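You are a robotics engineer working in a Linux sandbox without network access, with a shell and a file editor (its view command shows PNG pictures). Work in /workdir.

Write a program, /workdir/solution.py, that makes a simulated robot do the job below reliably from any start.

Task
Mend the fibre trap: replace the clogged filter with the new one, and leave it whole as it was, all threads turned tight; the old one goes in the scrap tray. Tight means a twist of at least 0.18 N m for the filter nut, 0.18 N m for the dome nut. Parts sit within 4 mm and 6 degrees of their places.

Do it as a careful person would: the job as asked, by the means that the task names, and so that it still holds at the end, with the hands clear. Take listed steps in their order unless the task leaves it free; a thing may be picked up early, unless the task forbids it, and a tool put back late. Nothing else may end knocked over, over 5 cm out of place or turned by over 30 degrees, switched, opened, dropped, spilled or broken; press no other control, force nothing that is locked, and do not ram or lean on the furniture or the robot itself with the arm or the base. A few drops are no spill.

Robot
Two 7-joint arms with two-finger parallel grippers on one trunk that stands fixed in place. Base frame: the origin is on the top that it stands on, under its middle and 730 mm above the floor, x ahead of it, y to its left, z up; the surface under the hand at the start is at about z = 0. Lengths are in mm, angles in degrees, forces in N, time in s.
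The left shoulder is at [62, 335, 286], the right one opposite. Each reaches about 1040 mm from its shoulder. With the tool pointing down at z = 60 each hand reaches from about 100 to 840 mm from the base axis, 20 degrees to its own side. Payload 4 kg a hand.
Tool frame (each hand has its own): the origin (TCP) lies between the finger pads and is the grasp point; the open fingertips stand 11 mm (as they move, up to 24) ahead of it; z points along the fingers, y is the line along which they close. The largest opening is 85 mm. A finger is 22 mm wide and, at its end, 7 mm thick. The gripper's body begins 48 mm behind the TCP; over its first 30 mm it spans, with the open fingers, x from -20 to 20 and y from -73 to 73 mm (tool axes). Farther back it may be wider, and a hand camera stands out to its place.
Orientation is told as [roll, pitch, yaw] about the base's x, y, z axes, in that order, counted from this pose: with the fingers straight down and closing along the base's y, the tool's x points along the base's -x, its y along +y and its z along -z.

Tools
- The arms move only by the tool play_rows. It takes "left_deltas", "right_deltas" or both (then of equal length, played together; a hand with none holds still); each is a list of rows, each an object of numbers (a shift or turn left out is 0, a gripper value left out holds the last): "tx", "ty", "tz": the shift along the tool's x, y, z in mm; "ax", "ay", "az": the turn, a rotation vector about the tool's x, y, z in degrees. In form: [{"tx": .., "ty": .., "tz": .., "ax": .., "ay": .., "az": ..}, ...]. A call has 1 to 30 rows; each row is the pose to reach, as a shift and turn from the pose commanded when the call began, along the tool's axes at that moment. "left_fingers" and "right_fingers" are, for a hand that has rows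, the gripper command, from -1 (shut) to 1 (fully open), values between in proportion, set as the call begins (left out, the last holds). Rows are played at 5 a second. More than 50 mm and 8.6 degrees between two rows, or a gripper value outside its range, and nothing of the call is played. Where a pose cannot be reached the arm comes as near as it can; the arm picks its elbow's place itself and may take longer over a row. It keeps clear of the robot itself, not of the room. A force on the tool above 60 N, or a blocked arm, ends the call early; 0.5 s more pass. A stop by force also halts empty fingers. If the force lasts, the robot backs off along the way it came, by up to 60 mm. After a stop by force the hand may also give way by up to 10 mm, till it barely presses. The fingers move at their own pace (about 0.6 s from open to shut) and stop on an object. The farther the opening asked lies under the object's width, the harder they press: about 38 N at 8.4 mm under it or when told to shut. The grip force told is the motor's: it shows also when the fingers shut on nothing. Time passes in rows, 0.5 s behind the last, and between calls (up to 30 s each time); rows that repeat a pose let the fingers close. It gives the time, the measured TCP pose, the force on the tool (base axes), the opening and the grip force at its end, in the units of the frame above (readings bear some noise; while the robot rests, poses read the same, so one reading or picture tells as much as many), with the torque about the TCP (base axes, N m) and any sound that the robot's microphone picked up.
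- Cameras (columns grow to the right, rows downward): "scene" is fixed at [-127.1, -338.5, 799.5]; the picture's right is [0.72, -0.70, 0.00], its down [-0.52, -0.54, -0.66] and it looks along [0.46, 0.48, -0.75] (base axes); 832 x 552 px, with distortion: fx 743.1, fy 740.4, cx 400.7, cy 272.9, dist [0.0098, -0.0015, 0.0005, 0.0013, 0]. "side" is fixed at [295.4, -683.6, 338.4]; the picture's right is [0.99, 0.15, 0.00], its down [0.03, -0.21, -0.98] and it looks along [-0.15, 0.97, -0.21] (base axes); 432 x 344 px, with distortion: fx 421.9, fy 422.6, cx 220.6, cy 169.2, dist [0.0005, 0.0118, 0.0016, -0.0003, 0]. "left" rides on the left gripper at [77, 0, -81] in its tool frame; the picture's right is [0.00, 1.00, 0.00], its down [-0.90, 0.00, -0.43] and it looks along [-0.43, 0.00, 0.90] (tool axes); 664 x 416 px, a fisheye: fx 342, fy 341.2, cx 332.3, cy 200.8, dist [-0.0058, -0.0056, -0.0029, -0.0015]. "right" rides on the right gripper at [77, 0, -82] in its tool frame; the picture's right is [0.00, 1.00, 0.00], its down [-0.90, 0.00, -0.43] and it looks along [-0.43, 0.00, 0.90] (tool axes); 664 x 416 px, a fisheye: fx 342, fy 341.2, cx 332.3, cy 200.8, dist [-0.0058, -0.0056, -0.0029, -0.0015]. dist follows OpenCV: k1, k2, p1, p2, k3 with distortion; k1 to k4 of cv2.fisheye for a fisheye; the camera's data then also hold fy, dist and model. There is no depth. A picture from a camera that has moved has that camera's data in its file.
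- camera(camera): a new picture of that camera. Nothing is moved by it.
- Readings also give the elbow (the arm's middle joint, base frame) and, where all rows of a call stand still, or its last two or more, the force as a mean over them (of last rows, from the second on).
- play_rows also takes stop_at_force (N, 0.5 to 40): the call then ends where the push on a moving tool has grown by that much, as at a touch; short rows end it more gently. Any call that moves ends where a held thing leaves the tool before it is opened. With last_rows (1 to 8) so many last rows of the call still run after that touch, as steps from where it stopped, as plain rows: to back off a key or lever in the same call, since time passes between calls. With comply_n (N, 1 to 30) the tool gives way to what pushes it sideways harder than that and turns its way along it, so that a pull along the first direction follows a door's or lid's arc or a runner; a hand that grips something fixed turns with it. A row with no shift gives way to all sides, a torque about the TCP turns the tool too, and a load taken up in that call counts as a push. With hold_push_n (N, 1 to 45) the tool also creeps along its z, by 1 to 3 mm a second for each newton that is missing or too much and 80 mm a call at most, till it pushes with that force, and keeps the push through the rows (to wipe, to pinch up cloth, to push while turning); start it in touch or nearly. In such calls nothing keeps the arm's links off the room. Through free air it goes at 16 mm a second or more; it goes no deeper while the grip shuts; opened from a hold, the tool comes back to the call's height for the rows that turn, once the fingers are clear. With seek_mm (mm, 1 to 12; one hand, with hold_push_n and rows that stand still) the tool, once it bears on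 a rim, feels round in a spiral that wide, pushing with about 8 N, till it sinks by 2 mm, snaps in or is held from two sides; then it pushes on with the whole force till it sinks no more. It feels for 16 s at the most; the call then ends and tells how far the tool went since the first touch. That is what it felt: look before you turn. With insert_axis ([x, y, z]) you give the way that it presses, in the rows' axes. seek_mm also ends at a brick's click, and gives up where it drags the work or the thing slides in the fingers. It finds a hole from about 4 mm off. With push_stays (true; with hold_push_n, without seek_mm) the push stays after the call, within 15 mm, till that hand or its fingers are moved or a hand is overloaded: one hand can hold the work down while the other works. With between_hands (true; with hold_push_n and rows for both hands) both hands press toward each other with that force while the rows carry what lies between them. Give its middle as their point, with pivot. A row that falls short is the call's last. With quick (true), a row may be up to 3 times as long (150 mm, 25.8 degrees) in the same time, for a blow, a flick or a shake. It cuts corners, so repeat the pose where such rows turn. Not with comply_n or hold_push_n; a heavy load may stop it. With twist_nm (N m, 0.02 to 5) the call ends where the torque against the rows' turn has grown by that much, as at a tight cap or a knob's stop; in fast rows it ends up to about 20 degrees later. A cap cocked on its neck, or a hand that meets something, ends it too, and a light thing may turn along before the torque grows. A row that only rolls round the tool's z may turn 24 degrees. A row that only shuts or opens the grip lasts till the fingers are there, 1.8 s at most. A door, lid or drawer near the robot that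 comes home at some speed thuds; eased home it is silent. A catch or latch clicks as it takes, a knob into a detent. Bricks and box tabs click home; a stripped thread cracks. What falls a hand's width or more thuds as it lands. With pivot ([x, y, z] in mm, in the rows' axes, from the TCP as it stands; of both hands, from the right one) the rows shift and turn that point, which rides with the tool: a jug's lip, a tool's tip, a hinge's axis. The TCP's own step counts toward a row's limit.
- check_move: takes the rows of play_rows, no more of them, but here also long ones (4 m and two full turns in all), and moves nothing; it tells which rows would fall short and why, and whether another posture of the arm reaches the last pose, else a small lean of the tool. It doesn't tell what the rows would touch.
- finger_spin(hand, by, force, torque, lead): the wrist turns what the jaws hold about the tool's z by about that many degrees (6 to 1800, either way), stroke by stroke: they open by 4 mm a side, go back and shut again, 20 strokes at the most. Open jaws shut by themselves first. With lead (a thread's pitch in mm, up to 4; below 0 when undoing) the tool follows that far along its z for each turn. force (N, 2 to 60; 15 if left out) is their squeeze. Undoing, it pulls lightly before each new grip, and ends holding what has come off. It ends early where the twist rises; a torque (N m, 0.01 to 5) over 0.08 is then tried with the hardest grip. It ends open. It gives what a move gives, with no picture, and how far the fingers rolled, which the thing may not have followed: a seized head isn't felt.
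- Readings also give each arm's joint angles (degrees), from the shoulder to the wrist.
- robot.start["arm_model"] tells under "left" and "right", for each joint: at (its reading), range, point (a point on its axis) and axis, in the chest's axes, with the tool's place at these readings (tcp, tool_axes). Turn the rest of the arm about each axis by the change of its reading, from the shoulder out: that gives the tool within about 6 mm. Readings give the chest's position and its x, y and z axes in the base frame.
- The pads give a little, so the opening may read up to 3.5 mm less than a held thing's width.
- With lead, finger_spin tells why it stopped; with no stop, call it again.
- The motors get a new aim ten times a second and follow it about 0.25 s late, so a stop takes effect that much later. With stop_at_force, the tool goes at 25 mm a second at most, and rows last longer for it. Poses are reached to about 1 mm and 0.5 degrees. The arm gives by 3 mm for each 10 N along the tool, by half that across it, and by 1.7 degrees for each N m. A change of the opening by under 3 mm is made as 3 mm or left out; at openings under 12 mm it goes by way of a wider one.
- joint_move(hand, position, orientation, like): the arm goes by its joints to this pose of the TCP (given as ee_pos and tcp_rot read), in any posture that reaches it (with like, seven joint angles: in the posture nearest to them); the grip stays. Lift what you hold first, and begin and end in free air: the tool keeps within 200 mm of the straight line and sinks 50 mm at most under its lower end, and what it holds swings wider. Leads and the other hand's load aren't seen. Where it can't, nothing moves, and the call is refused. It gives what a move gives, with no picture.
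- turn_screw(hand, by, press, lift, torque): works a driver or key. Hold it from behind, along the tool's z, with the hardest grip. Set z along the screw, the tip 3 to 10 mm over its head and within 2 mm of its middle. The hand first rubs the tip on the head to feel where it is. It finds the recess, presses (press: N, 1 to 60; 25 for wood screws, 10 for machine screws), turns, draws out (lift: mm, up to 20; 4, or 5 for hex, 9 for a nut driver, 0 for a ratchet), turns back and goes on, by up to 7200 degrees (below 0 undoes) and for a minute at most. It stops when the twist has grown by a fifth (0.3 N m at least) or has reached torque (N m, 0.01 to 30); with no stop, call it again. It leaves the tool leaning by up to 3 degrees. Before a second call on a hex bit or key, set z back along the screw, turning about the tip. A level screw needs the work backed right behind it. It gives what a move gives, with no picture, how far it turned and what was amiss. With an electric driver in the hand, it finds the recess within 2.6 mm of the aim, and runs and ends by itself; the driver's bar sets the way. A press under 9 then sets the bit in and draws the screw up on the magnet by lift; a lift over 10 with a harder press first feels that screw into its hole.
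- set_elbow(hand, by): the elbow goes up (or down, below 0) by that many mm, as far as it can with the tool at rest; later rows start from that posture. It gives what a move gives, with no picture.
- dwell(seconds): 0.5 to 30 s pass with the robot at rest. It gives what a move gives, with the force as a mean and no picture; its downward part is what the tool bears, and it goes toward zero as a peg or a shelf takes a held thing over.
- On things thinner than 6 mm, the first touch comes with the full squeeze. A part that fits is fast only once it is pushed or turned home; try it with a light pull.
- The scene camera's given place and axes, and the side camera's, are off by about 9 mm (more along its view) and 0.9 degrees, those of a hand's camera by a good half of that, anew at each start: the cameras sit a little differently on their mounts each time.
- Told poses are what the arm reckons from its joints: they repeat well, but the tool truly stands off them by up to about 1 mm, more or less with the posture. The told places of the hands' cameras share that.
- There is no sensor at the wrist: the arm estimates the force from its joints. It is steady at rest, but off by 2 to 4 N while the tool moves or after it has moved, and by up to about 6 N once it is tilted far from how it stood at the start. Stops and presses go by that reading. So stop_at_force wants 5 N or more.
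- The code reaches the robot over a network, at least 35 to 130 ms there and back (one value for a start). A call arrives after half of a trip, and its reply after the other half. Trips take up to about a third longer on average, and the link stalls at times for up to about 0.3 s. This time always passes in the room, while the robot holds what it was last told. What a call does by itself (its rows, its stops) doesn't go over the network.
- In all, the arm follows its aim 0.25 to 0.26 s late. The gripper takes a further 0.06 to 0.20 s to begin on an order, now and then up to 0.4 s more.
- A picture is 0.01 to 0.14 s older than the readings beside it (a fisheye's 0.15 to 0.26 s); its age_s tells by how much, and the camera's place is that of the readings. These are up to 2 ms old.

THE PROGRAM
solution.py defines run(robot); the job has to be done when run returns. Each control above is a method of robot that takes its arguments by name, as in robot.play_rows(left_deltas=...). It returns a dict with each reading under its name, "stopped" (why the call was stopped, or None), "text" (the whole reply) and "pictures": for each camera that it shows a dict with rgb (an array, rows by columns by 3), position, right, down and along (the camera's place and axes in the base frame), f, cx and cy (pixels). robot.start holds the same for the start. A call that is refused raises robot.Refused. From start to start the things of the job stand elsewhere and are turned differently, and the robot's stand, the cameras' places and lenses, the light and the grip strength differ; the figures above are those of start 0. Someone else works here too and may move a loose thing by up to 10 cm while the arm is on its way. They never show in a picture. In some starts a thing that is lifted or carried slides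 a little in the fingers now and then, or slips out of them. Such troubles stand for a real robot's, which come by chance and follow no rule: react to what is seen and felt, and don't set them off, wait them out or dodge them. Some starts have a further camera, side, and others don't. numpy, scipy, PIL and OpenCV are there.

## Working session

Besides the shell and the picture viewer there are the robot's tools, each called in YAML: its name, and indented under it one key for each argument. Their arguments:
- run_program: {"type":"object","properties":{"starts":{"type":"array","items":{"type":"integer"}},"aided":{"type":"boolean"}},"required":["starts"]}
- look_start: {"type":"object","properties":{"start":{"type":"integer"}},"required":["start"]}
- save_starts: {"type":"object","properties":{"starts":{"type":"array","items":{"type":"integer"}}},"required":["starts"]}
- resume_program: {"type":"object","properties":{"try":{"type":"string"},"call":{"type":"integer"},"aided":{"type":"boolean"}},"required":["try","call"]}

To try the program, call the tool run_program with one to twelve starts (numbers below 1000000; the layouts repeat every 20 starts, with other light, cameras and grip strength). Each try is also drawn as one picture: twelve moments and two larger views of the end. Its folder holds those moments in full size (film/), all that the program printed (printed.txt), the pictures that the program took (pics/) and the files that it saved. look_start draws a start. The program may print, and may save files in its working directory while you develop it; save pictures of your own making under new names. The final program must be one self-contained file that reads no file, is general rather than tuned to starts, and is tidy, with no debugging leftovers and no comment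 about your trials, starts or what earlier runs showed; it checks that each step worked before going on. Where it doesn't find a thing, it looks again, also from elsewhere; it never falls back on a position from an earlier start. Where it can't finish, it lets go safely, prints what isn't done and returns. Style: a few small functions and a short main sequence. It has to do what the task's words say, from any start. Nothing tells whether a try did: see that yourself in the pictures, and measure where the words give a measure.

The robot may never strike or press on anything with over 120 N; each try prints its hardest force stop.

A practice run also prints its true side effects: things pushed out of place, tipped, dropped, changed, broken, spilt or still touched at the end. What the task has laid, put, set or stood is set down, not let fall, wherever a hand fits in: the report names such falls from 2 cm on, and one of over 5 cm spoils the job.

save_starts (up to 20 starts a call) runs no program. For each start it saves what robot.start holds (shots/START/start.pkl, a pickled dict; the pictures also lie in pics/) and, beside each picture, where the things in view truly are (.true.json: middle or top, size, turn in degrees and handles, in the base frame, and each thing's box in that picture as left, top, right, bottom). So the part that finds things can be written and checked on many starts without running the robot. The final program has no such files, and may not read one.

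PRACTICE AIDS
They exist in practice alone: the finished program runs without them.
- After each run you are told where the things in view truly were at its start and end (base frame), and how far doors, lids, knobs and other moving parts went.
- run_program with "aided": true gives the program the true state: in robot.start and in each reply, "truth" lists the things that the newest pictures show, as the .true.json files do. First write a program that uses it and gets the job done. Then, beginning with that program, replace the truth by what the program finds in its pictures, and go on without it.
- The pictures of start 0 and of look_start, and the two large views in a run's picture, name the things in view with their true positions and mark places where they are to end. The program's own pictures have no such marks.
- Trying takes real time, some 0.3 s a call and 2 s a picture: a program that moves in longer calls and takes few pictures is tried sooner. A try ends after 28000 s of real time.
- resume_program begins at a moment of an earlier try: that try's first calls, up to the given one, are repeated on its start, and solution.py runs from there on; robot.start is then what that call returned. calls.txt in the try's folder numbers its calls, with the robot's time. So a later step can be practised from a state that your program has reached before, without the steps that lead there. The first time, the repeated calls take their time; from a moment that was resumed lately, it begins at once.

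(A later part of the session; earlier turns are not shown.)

View /workdir/dev/scenes0.png

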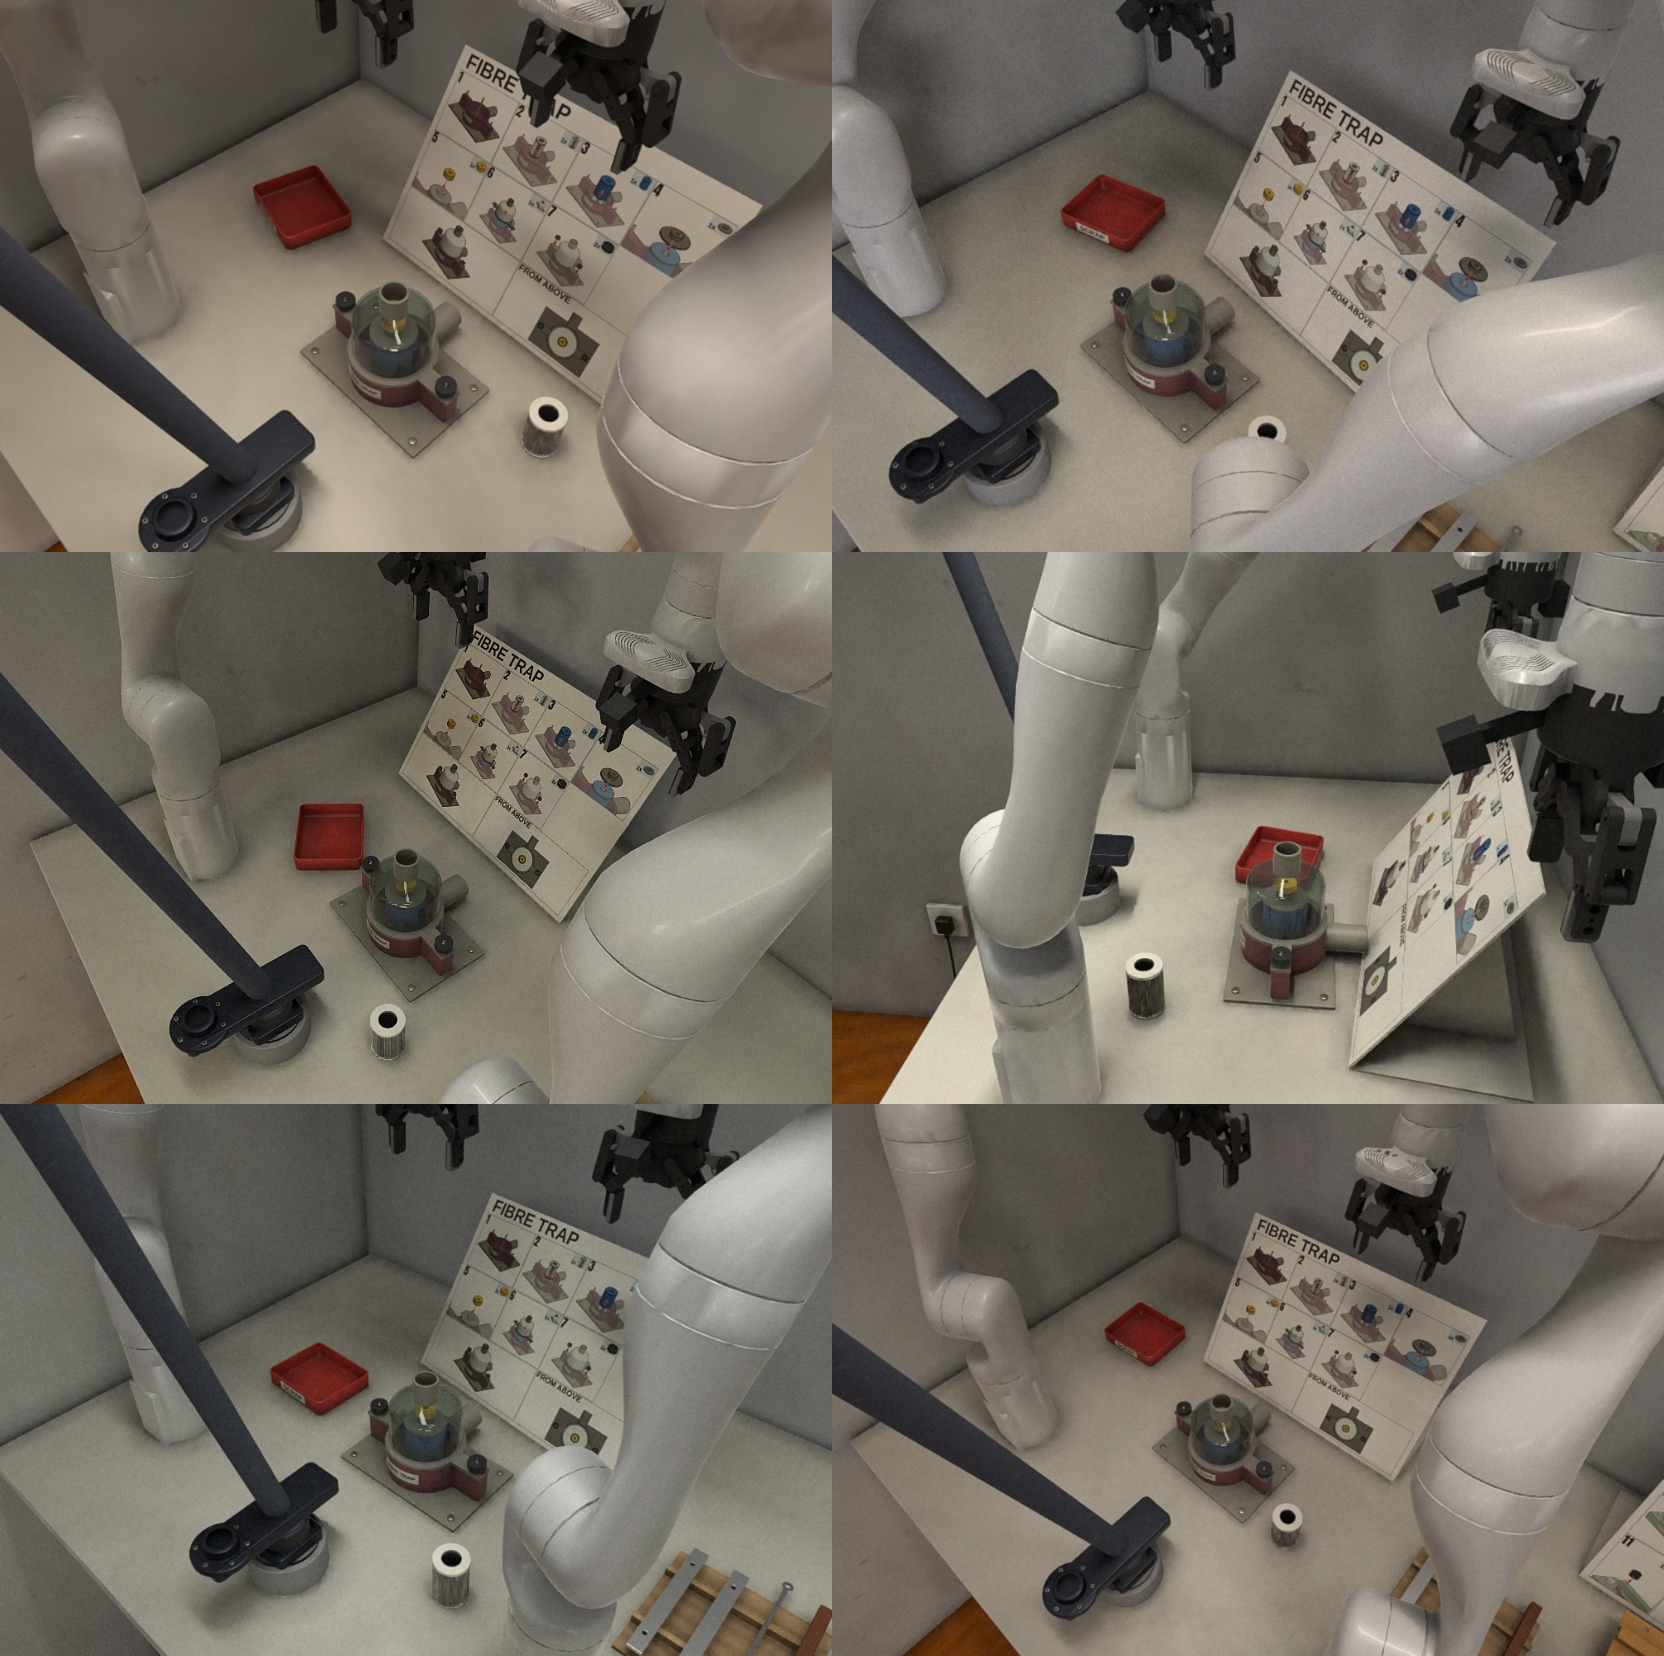

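View /workdir/dev/scenes6.png

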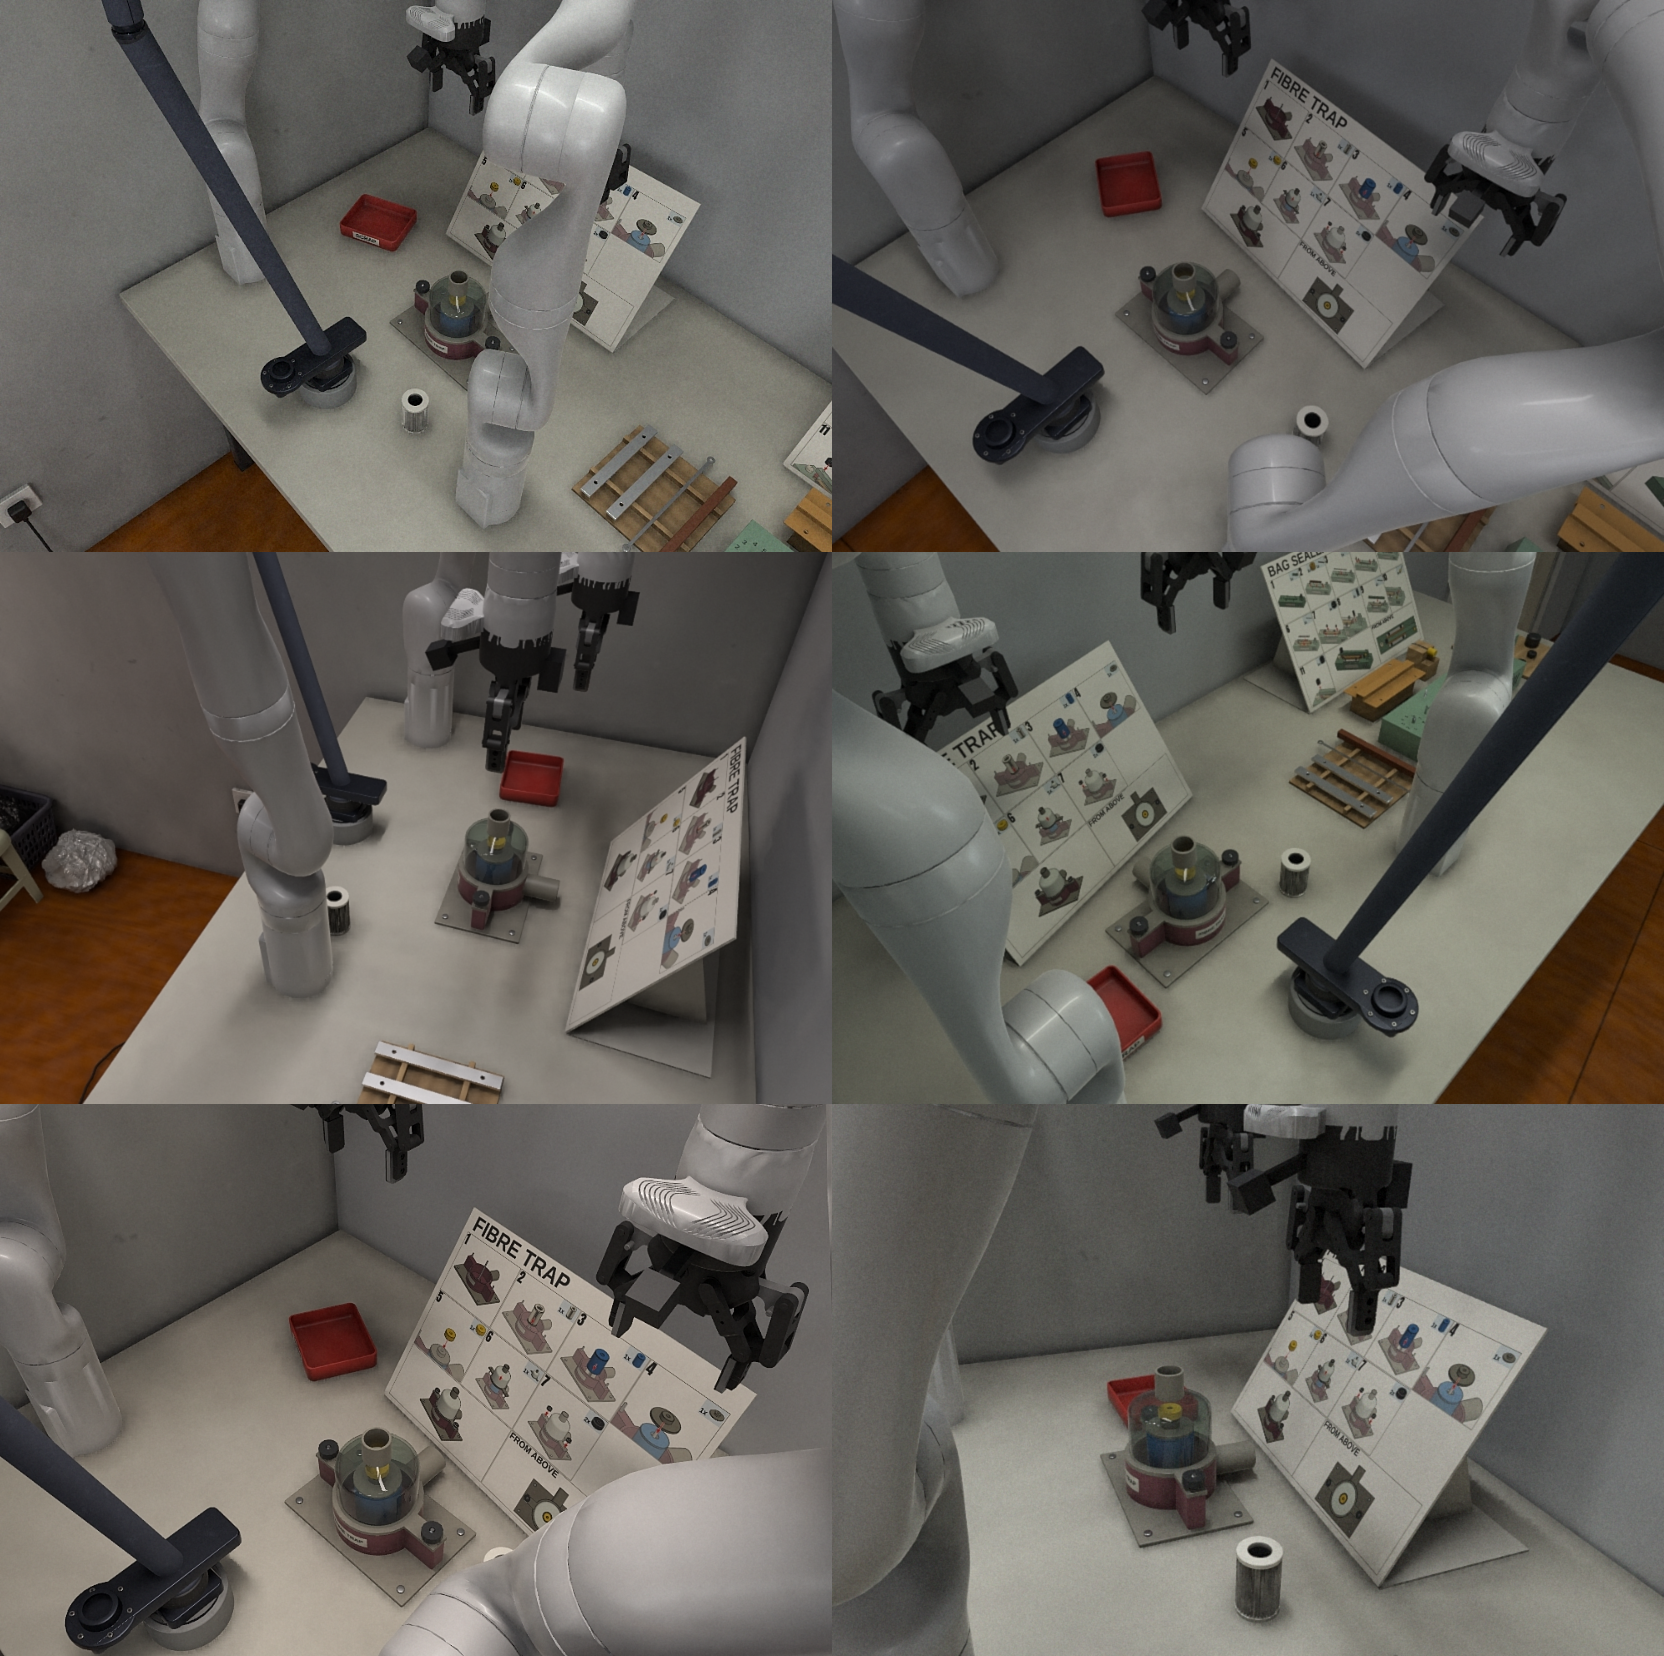

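View /workdir/dev/scenes12.png

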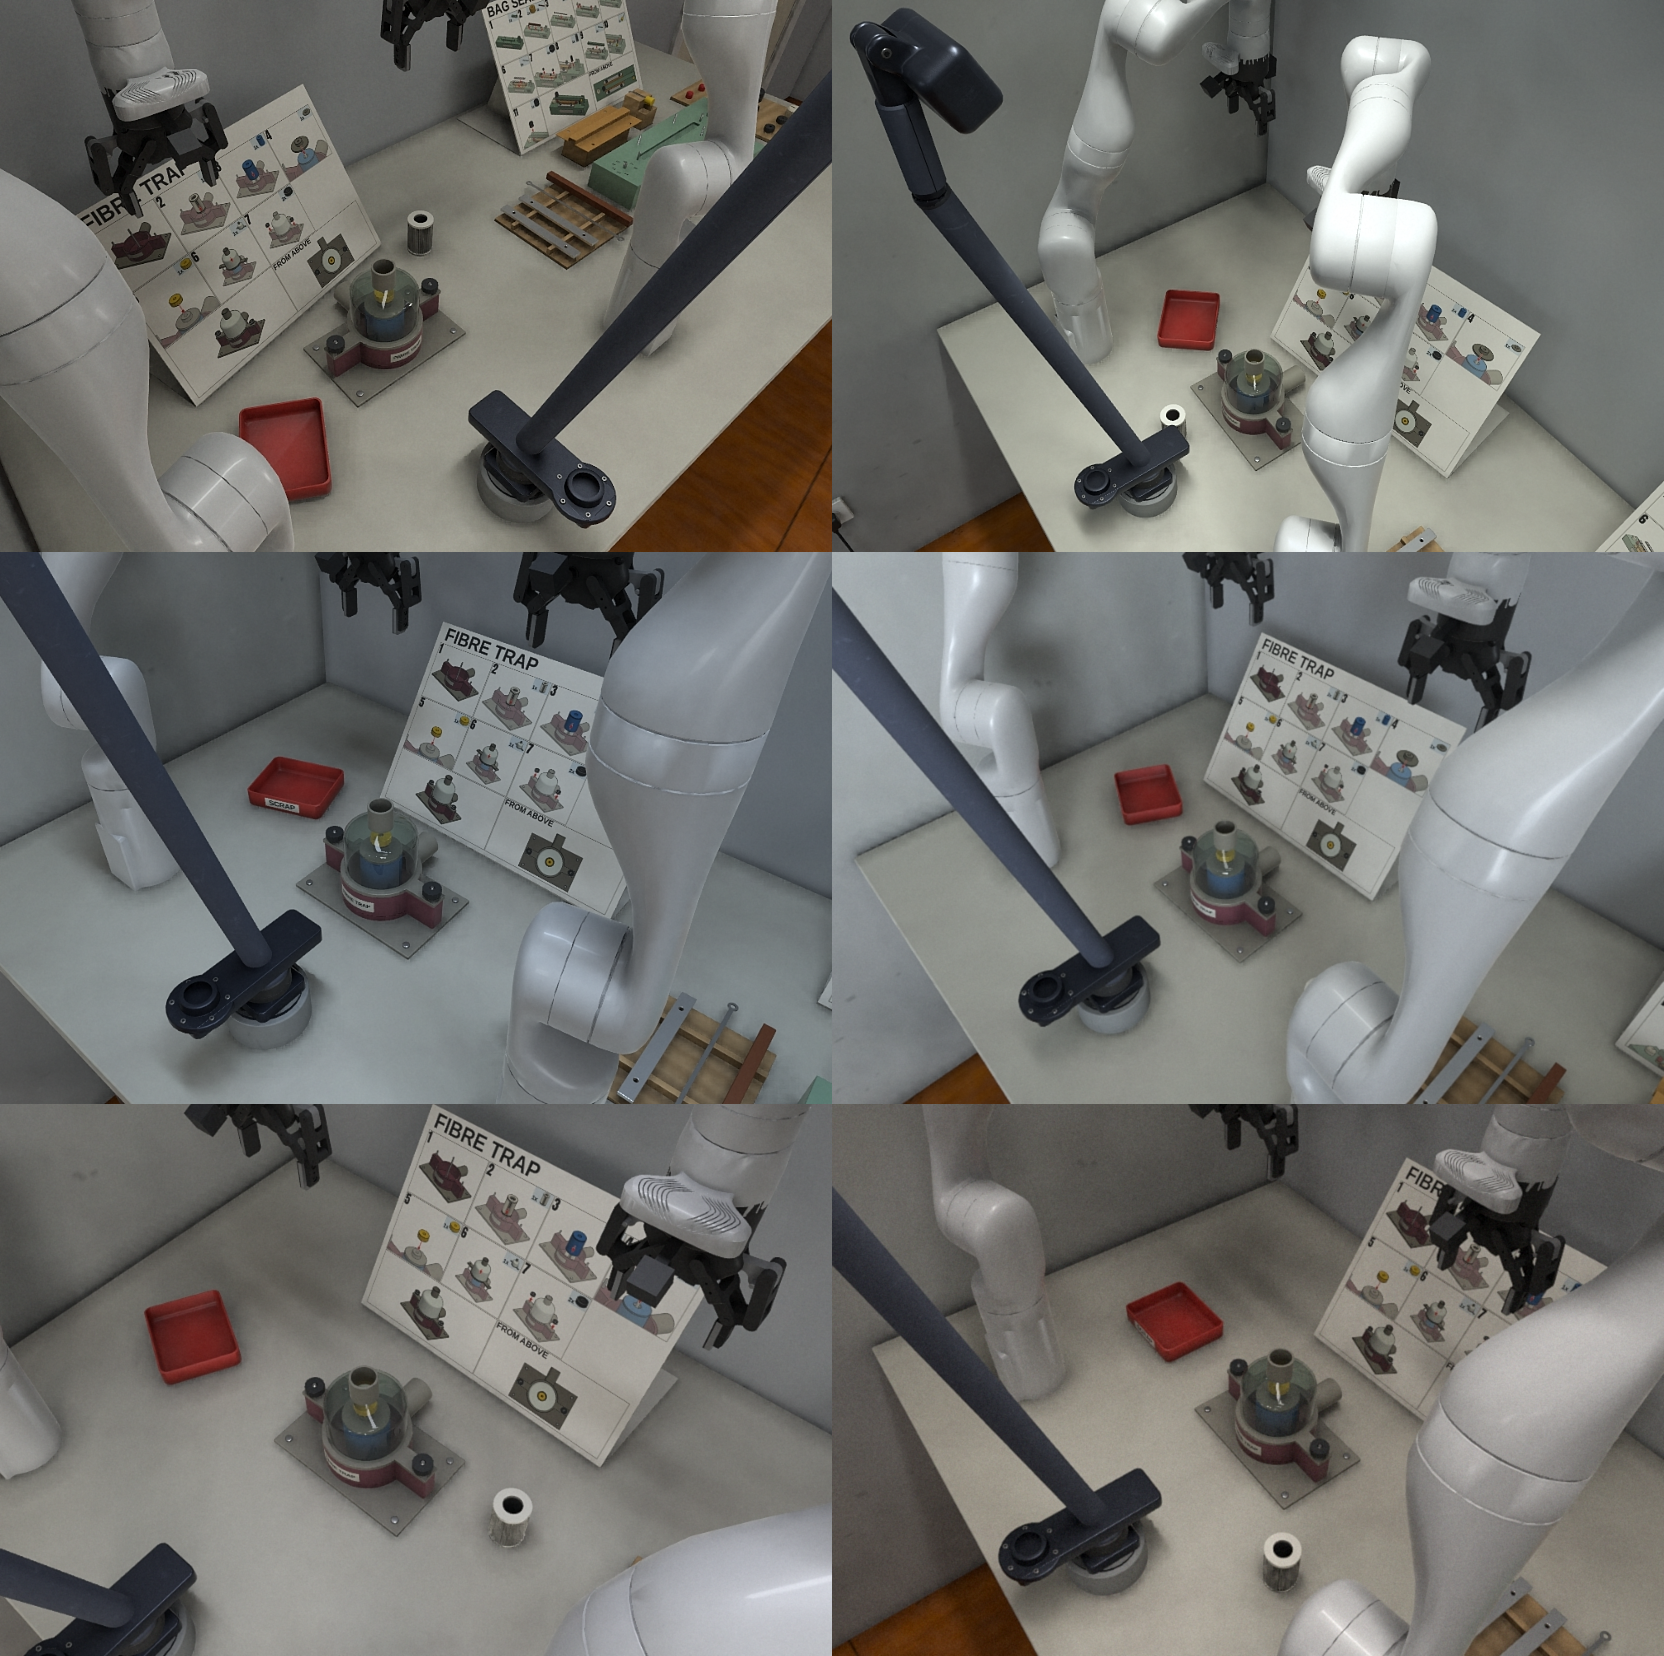

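```bash
cd /workdir; cat > dev/lib.py <<'E'
import math
import numpy as np
import cv2
from scipy.spatial.transform import Rotation as Rot

DOWN = np.diag([-1.0, 1.0, -1.0])

def axes(rpy):
    return Rot.from_euler("xyz", rpy, degrees=True).as_matrix() @ DOWN

class Bot:
    def __init__(s, robot):
        s.r = robot; s.last = robot.start
    def note(s, rep, tag=''):
        s.last = {**s.last, **rep}
        return rep
    def pose(s, h):
        return np.array(s.last[h+'_ee_pos'], float), axes(s.last[h+'_tcp_rot'])
    def rows(s, h, pos, rpy, step=40., astep=8.):
        p, R = s.pose(h)
        d = R.T @ (np.array(pos, float) - p)
        w = Rot.from_matrix(R.T @ axes(rpy)).as_rotvec(degrees=True)
        n = max(1, math.ceil(np.linalg.norm(d)/step), math.ceil(np.linalg.norm(w)/astep))
        return [dict(zip(('tx','ty','tz','ax','ay','az'), map(float, np.r_[d, w]*(i+1)/n))) for i in range(n)]
    def move(s, h, pos, rpy=(0,0,0), gap=None, step=40., verbose=False, **kw):
        rows = s.rows(h, pos, rpy, step)
        while len(rows) > 30:
            s.note(s.r.play_rows(**{h+'_deltas': rows[:30]}))
            rows = s.rows(h, pos, rpy, step)
        if gap is not None: kw[h+'_fingers'] = gap/42.5-1
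        rep = s.note(s.r.play_rows(**{h+'_deltas': rows}, **kw))
        s.show(h, rep, 'move %s %s' % (np.round(pos,1), rpy), verbose)
        return rep
    def show(s, h, rep, tag, verbose=False):
        print(tag, '->', 't', rep.get('t'), rep.get(h+'_ee_pos'), rep.get(h+'_tcp_rot'), 'F', rep.get(h+'_force'), 'T', rep.get(h+'_ft_torque'), 'gap', rep.get(h+'_finger_gap'), rep.get(h+'_grasp_force'), 'j', rep.get(h+'_joint angles'), 'stop', rep.get('stopped'), list(rep.get('pictures', {})))
        if verbose: print(rep['text'])
    def grip(s, h, gap, n=1):
        rep = s.note(s.r.play_rows(**{h+'_deltas': [{}]*n, h+'_fingers': gap/42.5-1}))
        s.show(h, rep, 'grip %s' % gap)
        return rep
E
cat dev/lib.py > solution.py; cat >> solution.py <<'E'

def run(robot):
    b = Bot(robot)
    print(robot.start.keys())
    print(robot.start.get('truth'))
    h = 'right'
    b.move('left', [330, 300, 380], verbose=True)
    for y in (-110, 0, 110):
        b.move(h, [420, y, 270], (0, -28, 0))
        r = robot.camera(camera=h)
        b.move(h, [390, y, 200], (0, -28, 0))
        r = robot.camera(camera=h)
    print(r.keys(), r['text'])
    b.move(h, [260, 30, 260], (0, 0, 0))
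    robot.camera(camera=h)
    b.move(h, [237, 30, 200], (0, 0, 0))
    robot.camera(camera=h)
    b.move(h, [237, -58, 200], (0, 0, 0))
    b.move(h, [237, -58, 110], (0, 0, 90), gap=45)
    robot.camera(camera=h)
    robot.camera(camera='scene')
    robot.camera(camera='side')
E
```

```text
(no output)
```

run_program:
  starts: [0]
  aided: true

```text
start 0: the program ran to its end; ended at 16 s after 22 calls; force stops 0; side effects: none; picture: runs/002_start0/film.png
truly, at the start (base frame, mm): new filter middle [295.0, -162.0, 34.0], turned 53.0 degrees; foam sleeve middle [237.0, 30.0, 51.0], turned -90.0 degrees; filter lid middle [237.0, 30.0, 92.0], turned -90.0 degrees; trap dome middle [237.0, 30.0, 106.0], turned -90.0 degrees; filter nut middle [237.0, 30.0, 105.0], turned -90.0 degrees; dome nut middle [237.0, 118.0, 63.0], turned -90.0 degrees; dome nut middle [237.0, -58.0, 63.0], turned -90.0 degrees; scrap tray top [336.0, 334.0, 4.0], turned -105.0 degrees; fibre trap leaflet middle [483.0, -1.0, 133.0], turned -90.0 degrees; scrap tray middle [336.0, 334.0, 15.0], turned -105.0 degrees; clamp bar middle [247.0, -327.0, 21.0], turned 0.0 degrees
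truly, at the end (base frame, mm): new filter middle [295.0, -162.0, 34.0], turned 53.0 degrees; foam sleeve middle [237.0, 30.0, 51.0], turned -90.0 degrees; filter lid middle [237.0, 30.0, 92.0], turned -90.0 degrees; trap dome middle [237.0, 30.0, 106.0], turned -90.0 degrees; filter nut middle [237.0, 30.0, 105.0], turned -90.0 degrees; dome nut middle [237.0, 118.0, 63.0], turned -90.0 degrees; dome nut middle [237.0, -58.0, 63.0], turned -90.0 degrees; scrap tray top [336.0, 334.0, 4.0], turned -105.0 degrees; fibre trap leaflet middle [483.0, -1.0, 133.0], turned -90.0 degrees; clamp bar middle [247.0, -327.0, 21.0], turned 0.0 degrees; clamp bar middle [247.0, -375.0, 21.0], turned 0.0 degrees; strip holder middle [247.0, -393.0, 9.0], turned -90.0 degrees; scrap tray middle [336.0, 334.0, 15.0], turned -105.0 degrees; heating strip middle [247.0, -420.0, 19.0], turned 0.0 degrees; insulating bar middle [247.0, -462.0, 25.0], turned 0.0 degrees
 87.3, 172.9]
left_elbow: [21.0, 345.1, 705.0]
right_ee_pos: [368.1, -77.6, 372.1]
right_tcp_rot: [0.0, 0.0, 0.0]
right_force: [0.0, -0.4, -0.1]
right_ft_torque: [0.06, 0.01, -0.01]
right_finger_gap: 85.1
right_grasp_force: 0.1
right_joint angles: [27.1, 12.4, -15.6, 81.0, 3.3, 87.1, 137.5]
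right_elbow: [140.9, -294.9, 697.1]
left joints allow a turn about the tool's z of: [0.0, -350.0]
chest position: [-0.1, -0.2, 285.7]
chest axes: [[1.0, 0.0, 0.0], [0.0, 1.0, 0.0], [0.0, 0.0, 1.0]]
move [ 420 -110  270] (0, -28, 0) -> t 3.3 [420.6, -110.2, 270.8] [-0.1, -27.8, 0.0] F [2.4, -3.1, -3.9] T [0.41, -0.04, 0.18] gap 85.1 0.1 j [31.9, 5.8, -14.7, 115.0, 31.6, 43.8, 113.6] stop None []
move [ 390 -110  200] (0, -28, 0) -> t 4.4 [389.3, -109.5, 199.3] [0.2, -28.1, -0.1] F [2.2, -1.9, -4.4] T [0.25, -0.18, 0.05] gap 85.1 0.1 j [45.5, 9.8, -5.1, 126.8, 44.3, 32.5, 93.9] stop None []
move [420   0 270] (0, -28, 0) -> t 5.8 [420.5, 0.3, 269.8] [-0.3, -28.2, 0.1] F [2.3, -2.4, -3.7] T [0.45, 0.0, 0.03] gap 85.1 0.0 j [48.7, 16.7, -10.6, 101.4, 35.0, 52.1, 102.0] stop None []
move [390   0 200] (0, -28, 0) -> t 6.9 [388.6, -0.1, 199.7] [0.2, -28.0, -0.3] F [0.5, -1.2, -4.3] T [0.18, -0.19, -0.07] gap 85.1 0.0 j [53.7, 20.2, -9.1, 111.6, 42.9, 42.7, 87.2] stop None []
move [420 110 270] (0, -28, 0) -> t 8.3 [420.6, 109.8, 269.8] [0.1, -27.7, 0.2] F [1.9, -0.7, -4.2] T [0.09, -0.1, 0.0] gap 85.1 0.0 j [56.6, 28.5, -11.0, 83.1, 35.0, 61.3, 99.3] stop None []
move [390 110 200] (0, -28, 0) -> t 9.3 [389.7, 109.5, 199.8] [-0.1, -28.4, 0.2] F [0.8, -1.3, -1.8] T [0.18, -0.02, 0.13] gap 85.1 0.0 j [61.3, 31.2, -9.2, 92.9, 40.5, 52.5, 87.2] stop None []
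dict_keys(['stopped', 'text', 'taken', 'truth', 'pictures']) taken
move [260  30 260] (0, 0, 0) -> t 10.9 [260.3, 30.8, 261.2] [0.1, -0.2, -0.3] F [1.5, -1.5, -2.8] T [0.37, 0.07, 0.12] gap 85.1 0.0 j [43.0, 18.5, -23.9, 94.8, 8.1, 68.2, 110.9] stop None []
move [237  30 200] (0, 0, 0) -> t 12.1 [236.7, 29.8, 199.8] [-0.2, 0.4, 0.1] F [-0.4, -2.4, -0.5] T [0.31, -0.11, -0.04] gap 85.1 0.1 j [47.0, 21.2, -22.1, 103.4, 8.9, 57.4, 107.5] stop None []
move [237 -58 200] (0, 0, 0) -> t 13.3 [237.2, -58.1, 199.8] [0.3, 0.0, 0.1] F [0.9, -2.0, -1.3] T [0.34, 0.1, 0.06] gap 85.1 0.0 j [37.0, 11.5, -22.9, 116.7, 5.4, 52.6, 117.5] stop None []
move [237 -58 110] (0, 0, 90) -> t 16.2 [237.2, -58.1, 110.1] [0.2, 0.2, 89.8] F [0.6, -2.9, -3.3] T [0.52, -0.07, -0.05] gap 45.1 0.0 j [19.0, 30.5, -51.1, 123.8, 35.9, 42.0, 175.6] stop None []
```

```bash
cd /workdir; ls -R runs/002_start0; cat runs/002_start0/calls.txt; head -c 3000 runs/002_start0/printed.txt
```

```text
runs/002_start0:
calls.txt
film
film.png
pics
printed.txt
solution.py

runs/002_start0/film:
00_0s.png
01_0s.png
02_6s.png
03_6s.png
04_11s.png
05_11s.png
06_16s.png
07_16s.png
08_16s.png
09_16s.png
10_16s.png
11_16s.png

runs/002_start0/pics:
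000_left.json
000_left.png
000_right.json
000_right.png
000_scene.json
000_scene.png
000_side.json
000_side.png
003_right.json
003_right.png
005_right.json
005_right.png
008_right.json
008_right.png
010_right.json
010_right.png
012_right.json
012_right.png
014_right.json
014_right.png
017_right.json
017_right.png
019_right.json
019_right.png
023_right.json
023_right.png
024_scene.json
024_scene.png
025_side.json
025_side.png
1 1.9 s play_rows
2 3.3 s play_rows
3 3.4 s camera
4 4.4 s play_rows
5 4.4 s camera
6 5.8 s play_rows
7 5.9 s camera
8 6.9 s play_rows
9 6.9 s camera
10 8.3 s play_rows
11 8.3 s camera
12 9.3 s play_rows
13 9.4 s camera
14 10.9 s play_rows
15 11.0 s camera
16 12.1 s play_rows
17 12.1 s camera
18 13.3 s play_rows
19 16.2 s play_rows
20 16.3 s camera
21 16.4 s camera
22 16.4 s camera
dict_keys(['stopped', 'text', 't', 'left_ee_pos', 'left_tcp_rot', 'left_force', 'left_ft_torque', 'left_finger_gap', 'left_grasp_force', 'left_joint angles', 'left_elbow', 'right_ee_pos', 'right_tcp_rot', 'right_force', 'right_ft_torque', 'right_finger_gap', 'right_grasp_force', 'right_joint angles', 'right_elbow', 'chest position', 'chest axes', 'truth', 'pictures', 'arm_model'])
[{'name': 'new filter', 'centre': [295.0, -162.0, 34.0], 'size': [44.0, 44.0, 68.0], 'yaw': 53.0, 'tilt': 0, 'foot_top_z': [0.0, 68.0]}, {'name': 'foam sleeve', 'centre': [237.0, 30.0, 51.0], 'size': [57.0, 57.0, 69.0], 'yaw': -90.0, 'tilt': 0, 'foot_top_z': [16.0, 85.0]}, {'name': 'filter lid', 'centre': [237.0, 30.0, 92.0], 'size': [58.0, 58.0, 13.0], 'yaw': -90.0, 'tilt': 0, 'foot_top_z': [85.0, 98.0]}, {'name': 'trap dome', 'centre': [237.0, 30.0, 106.0], 'size': [202.0, 112.0, 111.0], 'yaw': -90.0, 'tilt': 0, 'foot_top_z': [50.0, 161.0]}, {'name': 'filter nut', 'centre': [237.0, 30.0, 105.0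], 'size': [28.0, 28.0, 14.0], 'yaw': -90.0, 'tilt': 0, 'foot_top_z': [98.0, 112.0]}, {'name': 'dome nut', 'centre': [237.0, 118.0, 63.0], 'size': [26.0, 26.0, 14.0], 'yaw': -90.0, 'tilt': 0, 'foot_top_z': [56.0, 70.0]}, {'name': 'dome nut', 'centre': [237.0, -58.0, 63.0], 'size': [26.0, 26.0, 14.0], 'yaw': -90.0, 'tilt': 0, 'foot_top_z': [56.0, 70.0]}, {'name': 'scrap tray', 'top': [336.0, 334.0, 4.0], 'size': [124.0, 104.0], 'yaw': -105.0}, {'name': 'fibre trap leaflet', 'centre': [483.0, -1.0, 133.0], 'size': [420.0, 193.0, 265.0], 'yaw': -90.0, 'tilt': 0, 'foot_top_z': [0.0, 265.0]}, {'name': 'scrap tray', 'centre': [336.0, 334.0, 15.0], 'size': [130.0, 110.0, 30.0], 'yaw': -105.0, 'tilt': 0, 'foot_top_z': [0.0, 30.0]}, {'name': 'clamp bar', 'centre': [247.0, -327.0, 21.0], 'size': [170.0, 18.0, 5.0], 'yaw': 0.0, 'tilt': 0, 'foot_top_z': [18.0, 23.0]}]
move [330 300 380] (0, 0, 0) -> t 1.9 [330.8, 299.5, 379.3] [0.1, 0.2, 0.0] F [-1.5, -0.9, -0.8] T [0.15, 0.14, 0.0] gap 85.1 0.0 j [13.0, -5.7, 6.0, 98.6, 0.7, 87.3, 172.9] stop None []
t: 1.9
left_ee_pos: [330.8, 299.5, 379.3]
left_tcp_rot: [0.1, 0.2, 0.0]
left_force: [-1.5, -0.9, -0.8]
left_ft_torque: [0.15, 0.14, 0.0]
left_finger_gap: 85.1
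left_grasp_force: 0.0
left_joint angles: [13.0, -5.7, 6.0, 98.6, 0.7, 87.3, 172.9]
left_elbow: [21.0, 345.1, 705.0]
right_ee_pos: [368.1, -77.6, 372.1]
right_tcp_rot: [0.0, 0.0, 0.0]
right_force: [0.0, -0.4, -0.1]
right_ft_torque: [0.06, 0.01, -0.01]
right_finger_gap: 85.1
right_grasp_force: 0.1
right_joint angles: [27.1, 12.4, -15.6, 81.0, 3.3, 87.1, 137.5]
right_elbow: [140.9, -294.9, 697.1]
left joints allow a turn about the tool's z of: [0.0, -350.0]
chest position: [-0.1, -0.2, 285.7]
chest axes: [[1.0, 0.0, 0.0], [0.0, 1.0, 0.0], [0.0, 0.0, 1.0]]
move [ 420 -110  270] (0, -28, 0) -> t 3.3 [420.6, -110.2, 270.8] [-0.1, -27.8, 0.0] F [2.4, -3.1, -3.9] T [0.41, -0.04, 0.18] gap 85.1 0.1 j [31.9, 5.8, -14.7, 115.0, 31.6, 43.8, 113.6] stop None []
move [ 390 -110  200] (0, -28, 0) -> t 4
```

View /workdir/runs/002_start0/film.png

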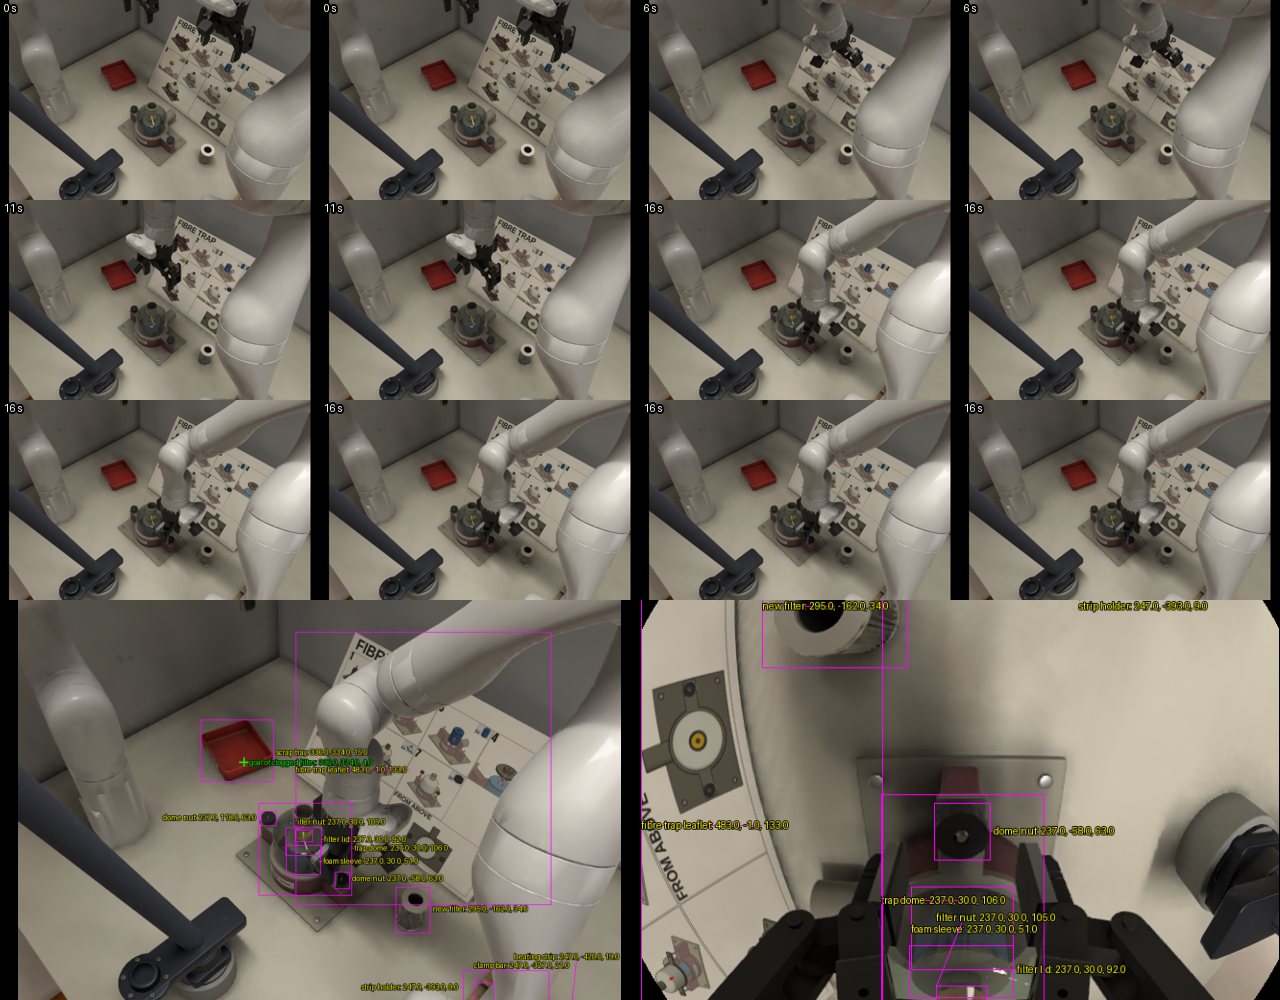

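```bash
cd /workdir; cat > dev/mont.py <<'E'
import sys
from PIL import Image, ImageDraw
def mont(files,out,cols=2,scale=1.0,rot=0,crop=None):
    ims=[]
    for f in files:
        im=Image.open(f).convert('RGB')
        if crop: im=im.crop(crop)
        if rot: im=im.rotate(rot,expand=True)
        im=im.resize((int(im.width*scale),int(im.height*scale)),Image.LANCZOS)
        ImageDraw.Draw(im).text((4,4),'/'.join(f.split('/')[-3:]).replace('/pics',''),fill=(255,255,0))
        ims.append(im)
    W=max(i.width for i in ims);H=max(i.height for i in ims)
    o=Image.new('RGB',(W*cols,H*((len(ims)+cols-1)//cols)))
    for i,im in enumerate(ims): o.paste(im,((i%cols)*W,(i//cols)*H))
    o.save(out)
if __name__=='__main__':
    import argparse
    a=argparse.ArgumentParser(); a.add_argument('files',nargs='+'); a.add_argument('-o',default='dev/m.png'); a.add_argument('-c',type=int,default=2); a.add_argument('-s',type=float,default=1); a.add_argument('-r',type=int,default=0); a.add_argument('-k',type=int,nargs=4)
    x=a.parse_args(); mont(x.files,x.o,x.c,x.s,x.r,x.k)
E
P=runs/002_start0/pics; python3 dev/mont.py $P/{003,005,012,014}_right.png -s 1.4 -r 180 -o dev/m1.png; python3 dev/mont.py $P/{017,019,023}_right.png $P/025_side.png -s 1.4 -o dev/m2.png
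```

```text
(no output)
```

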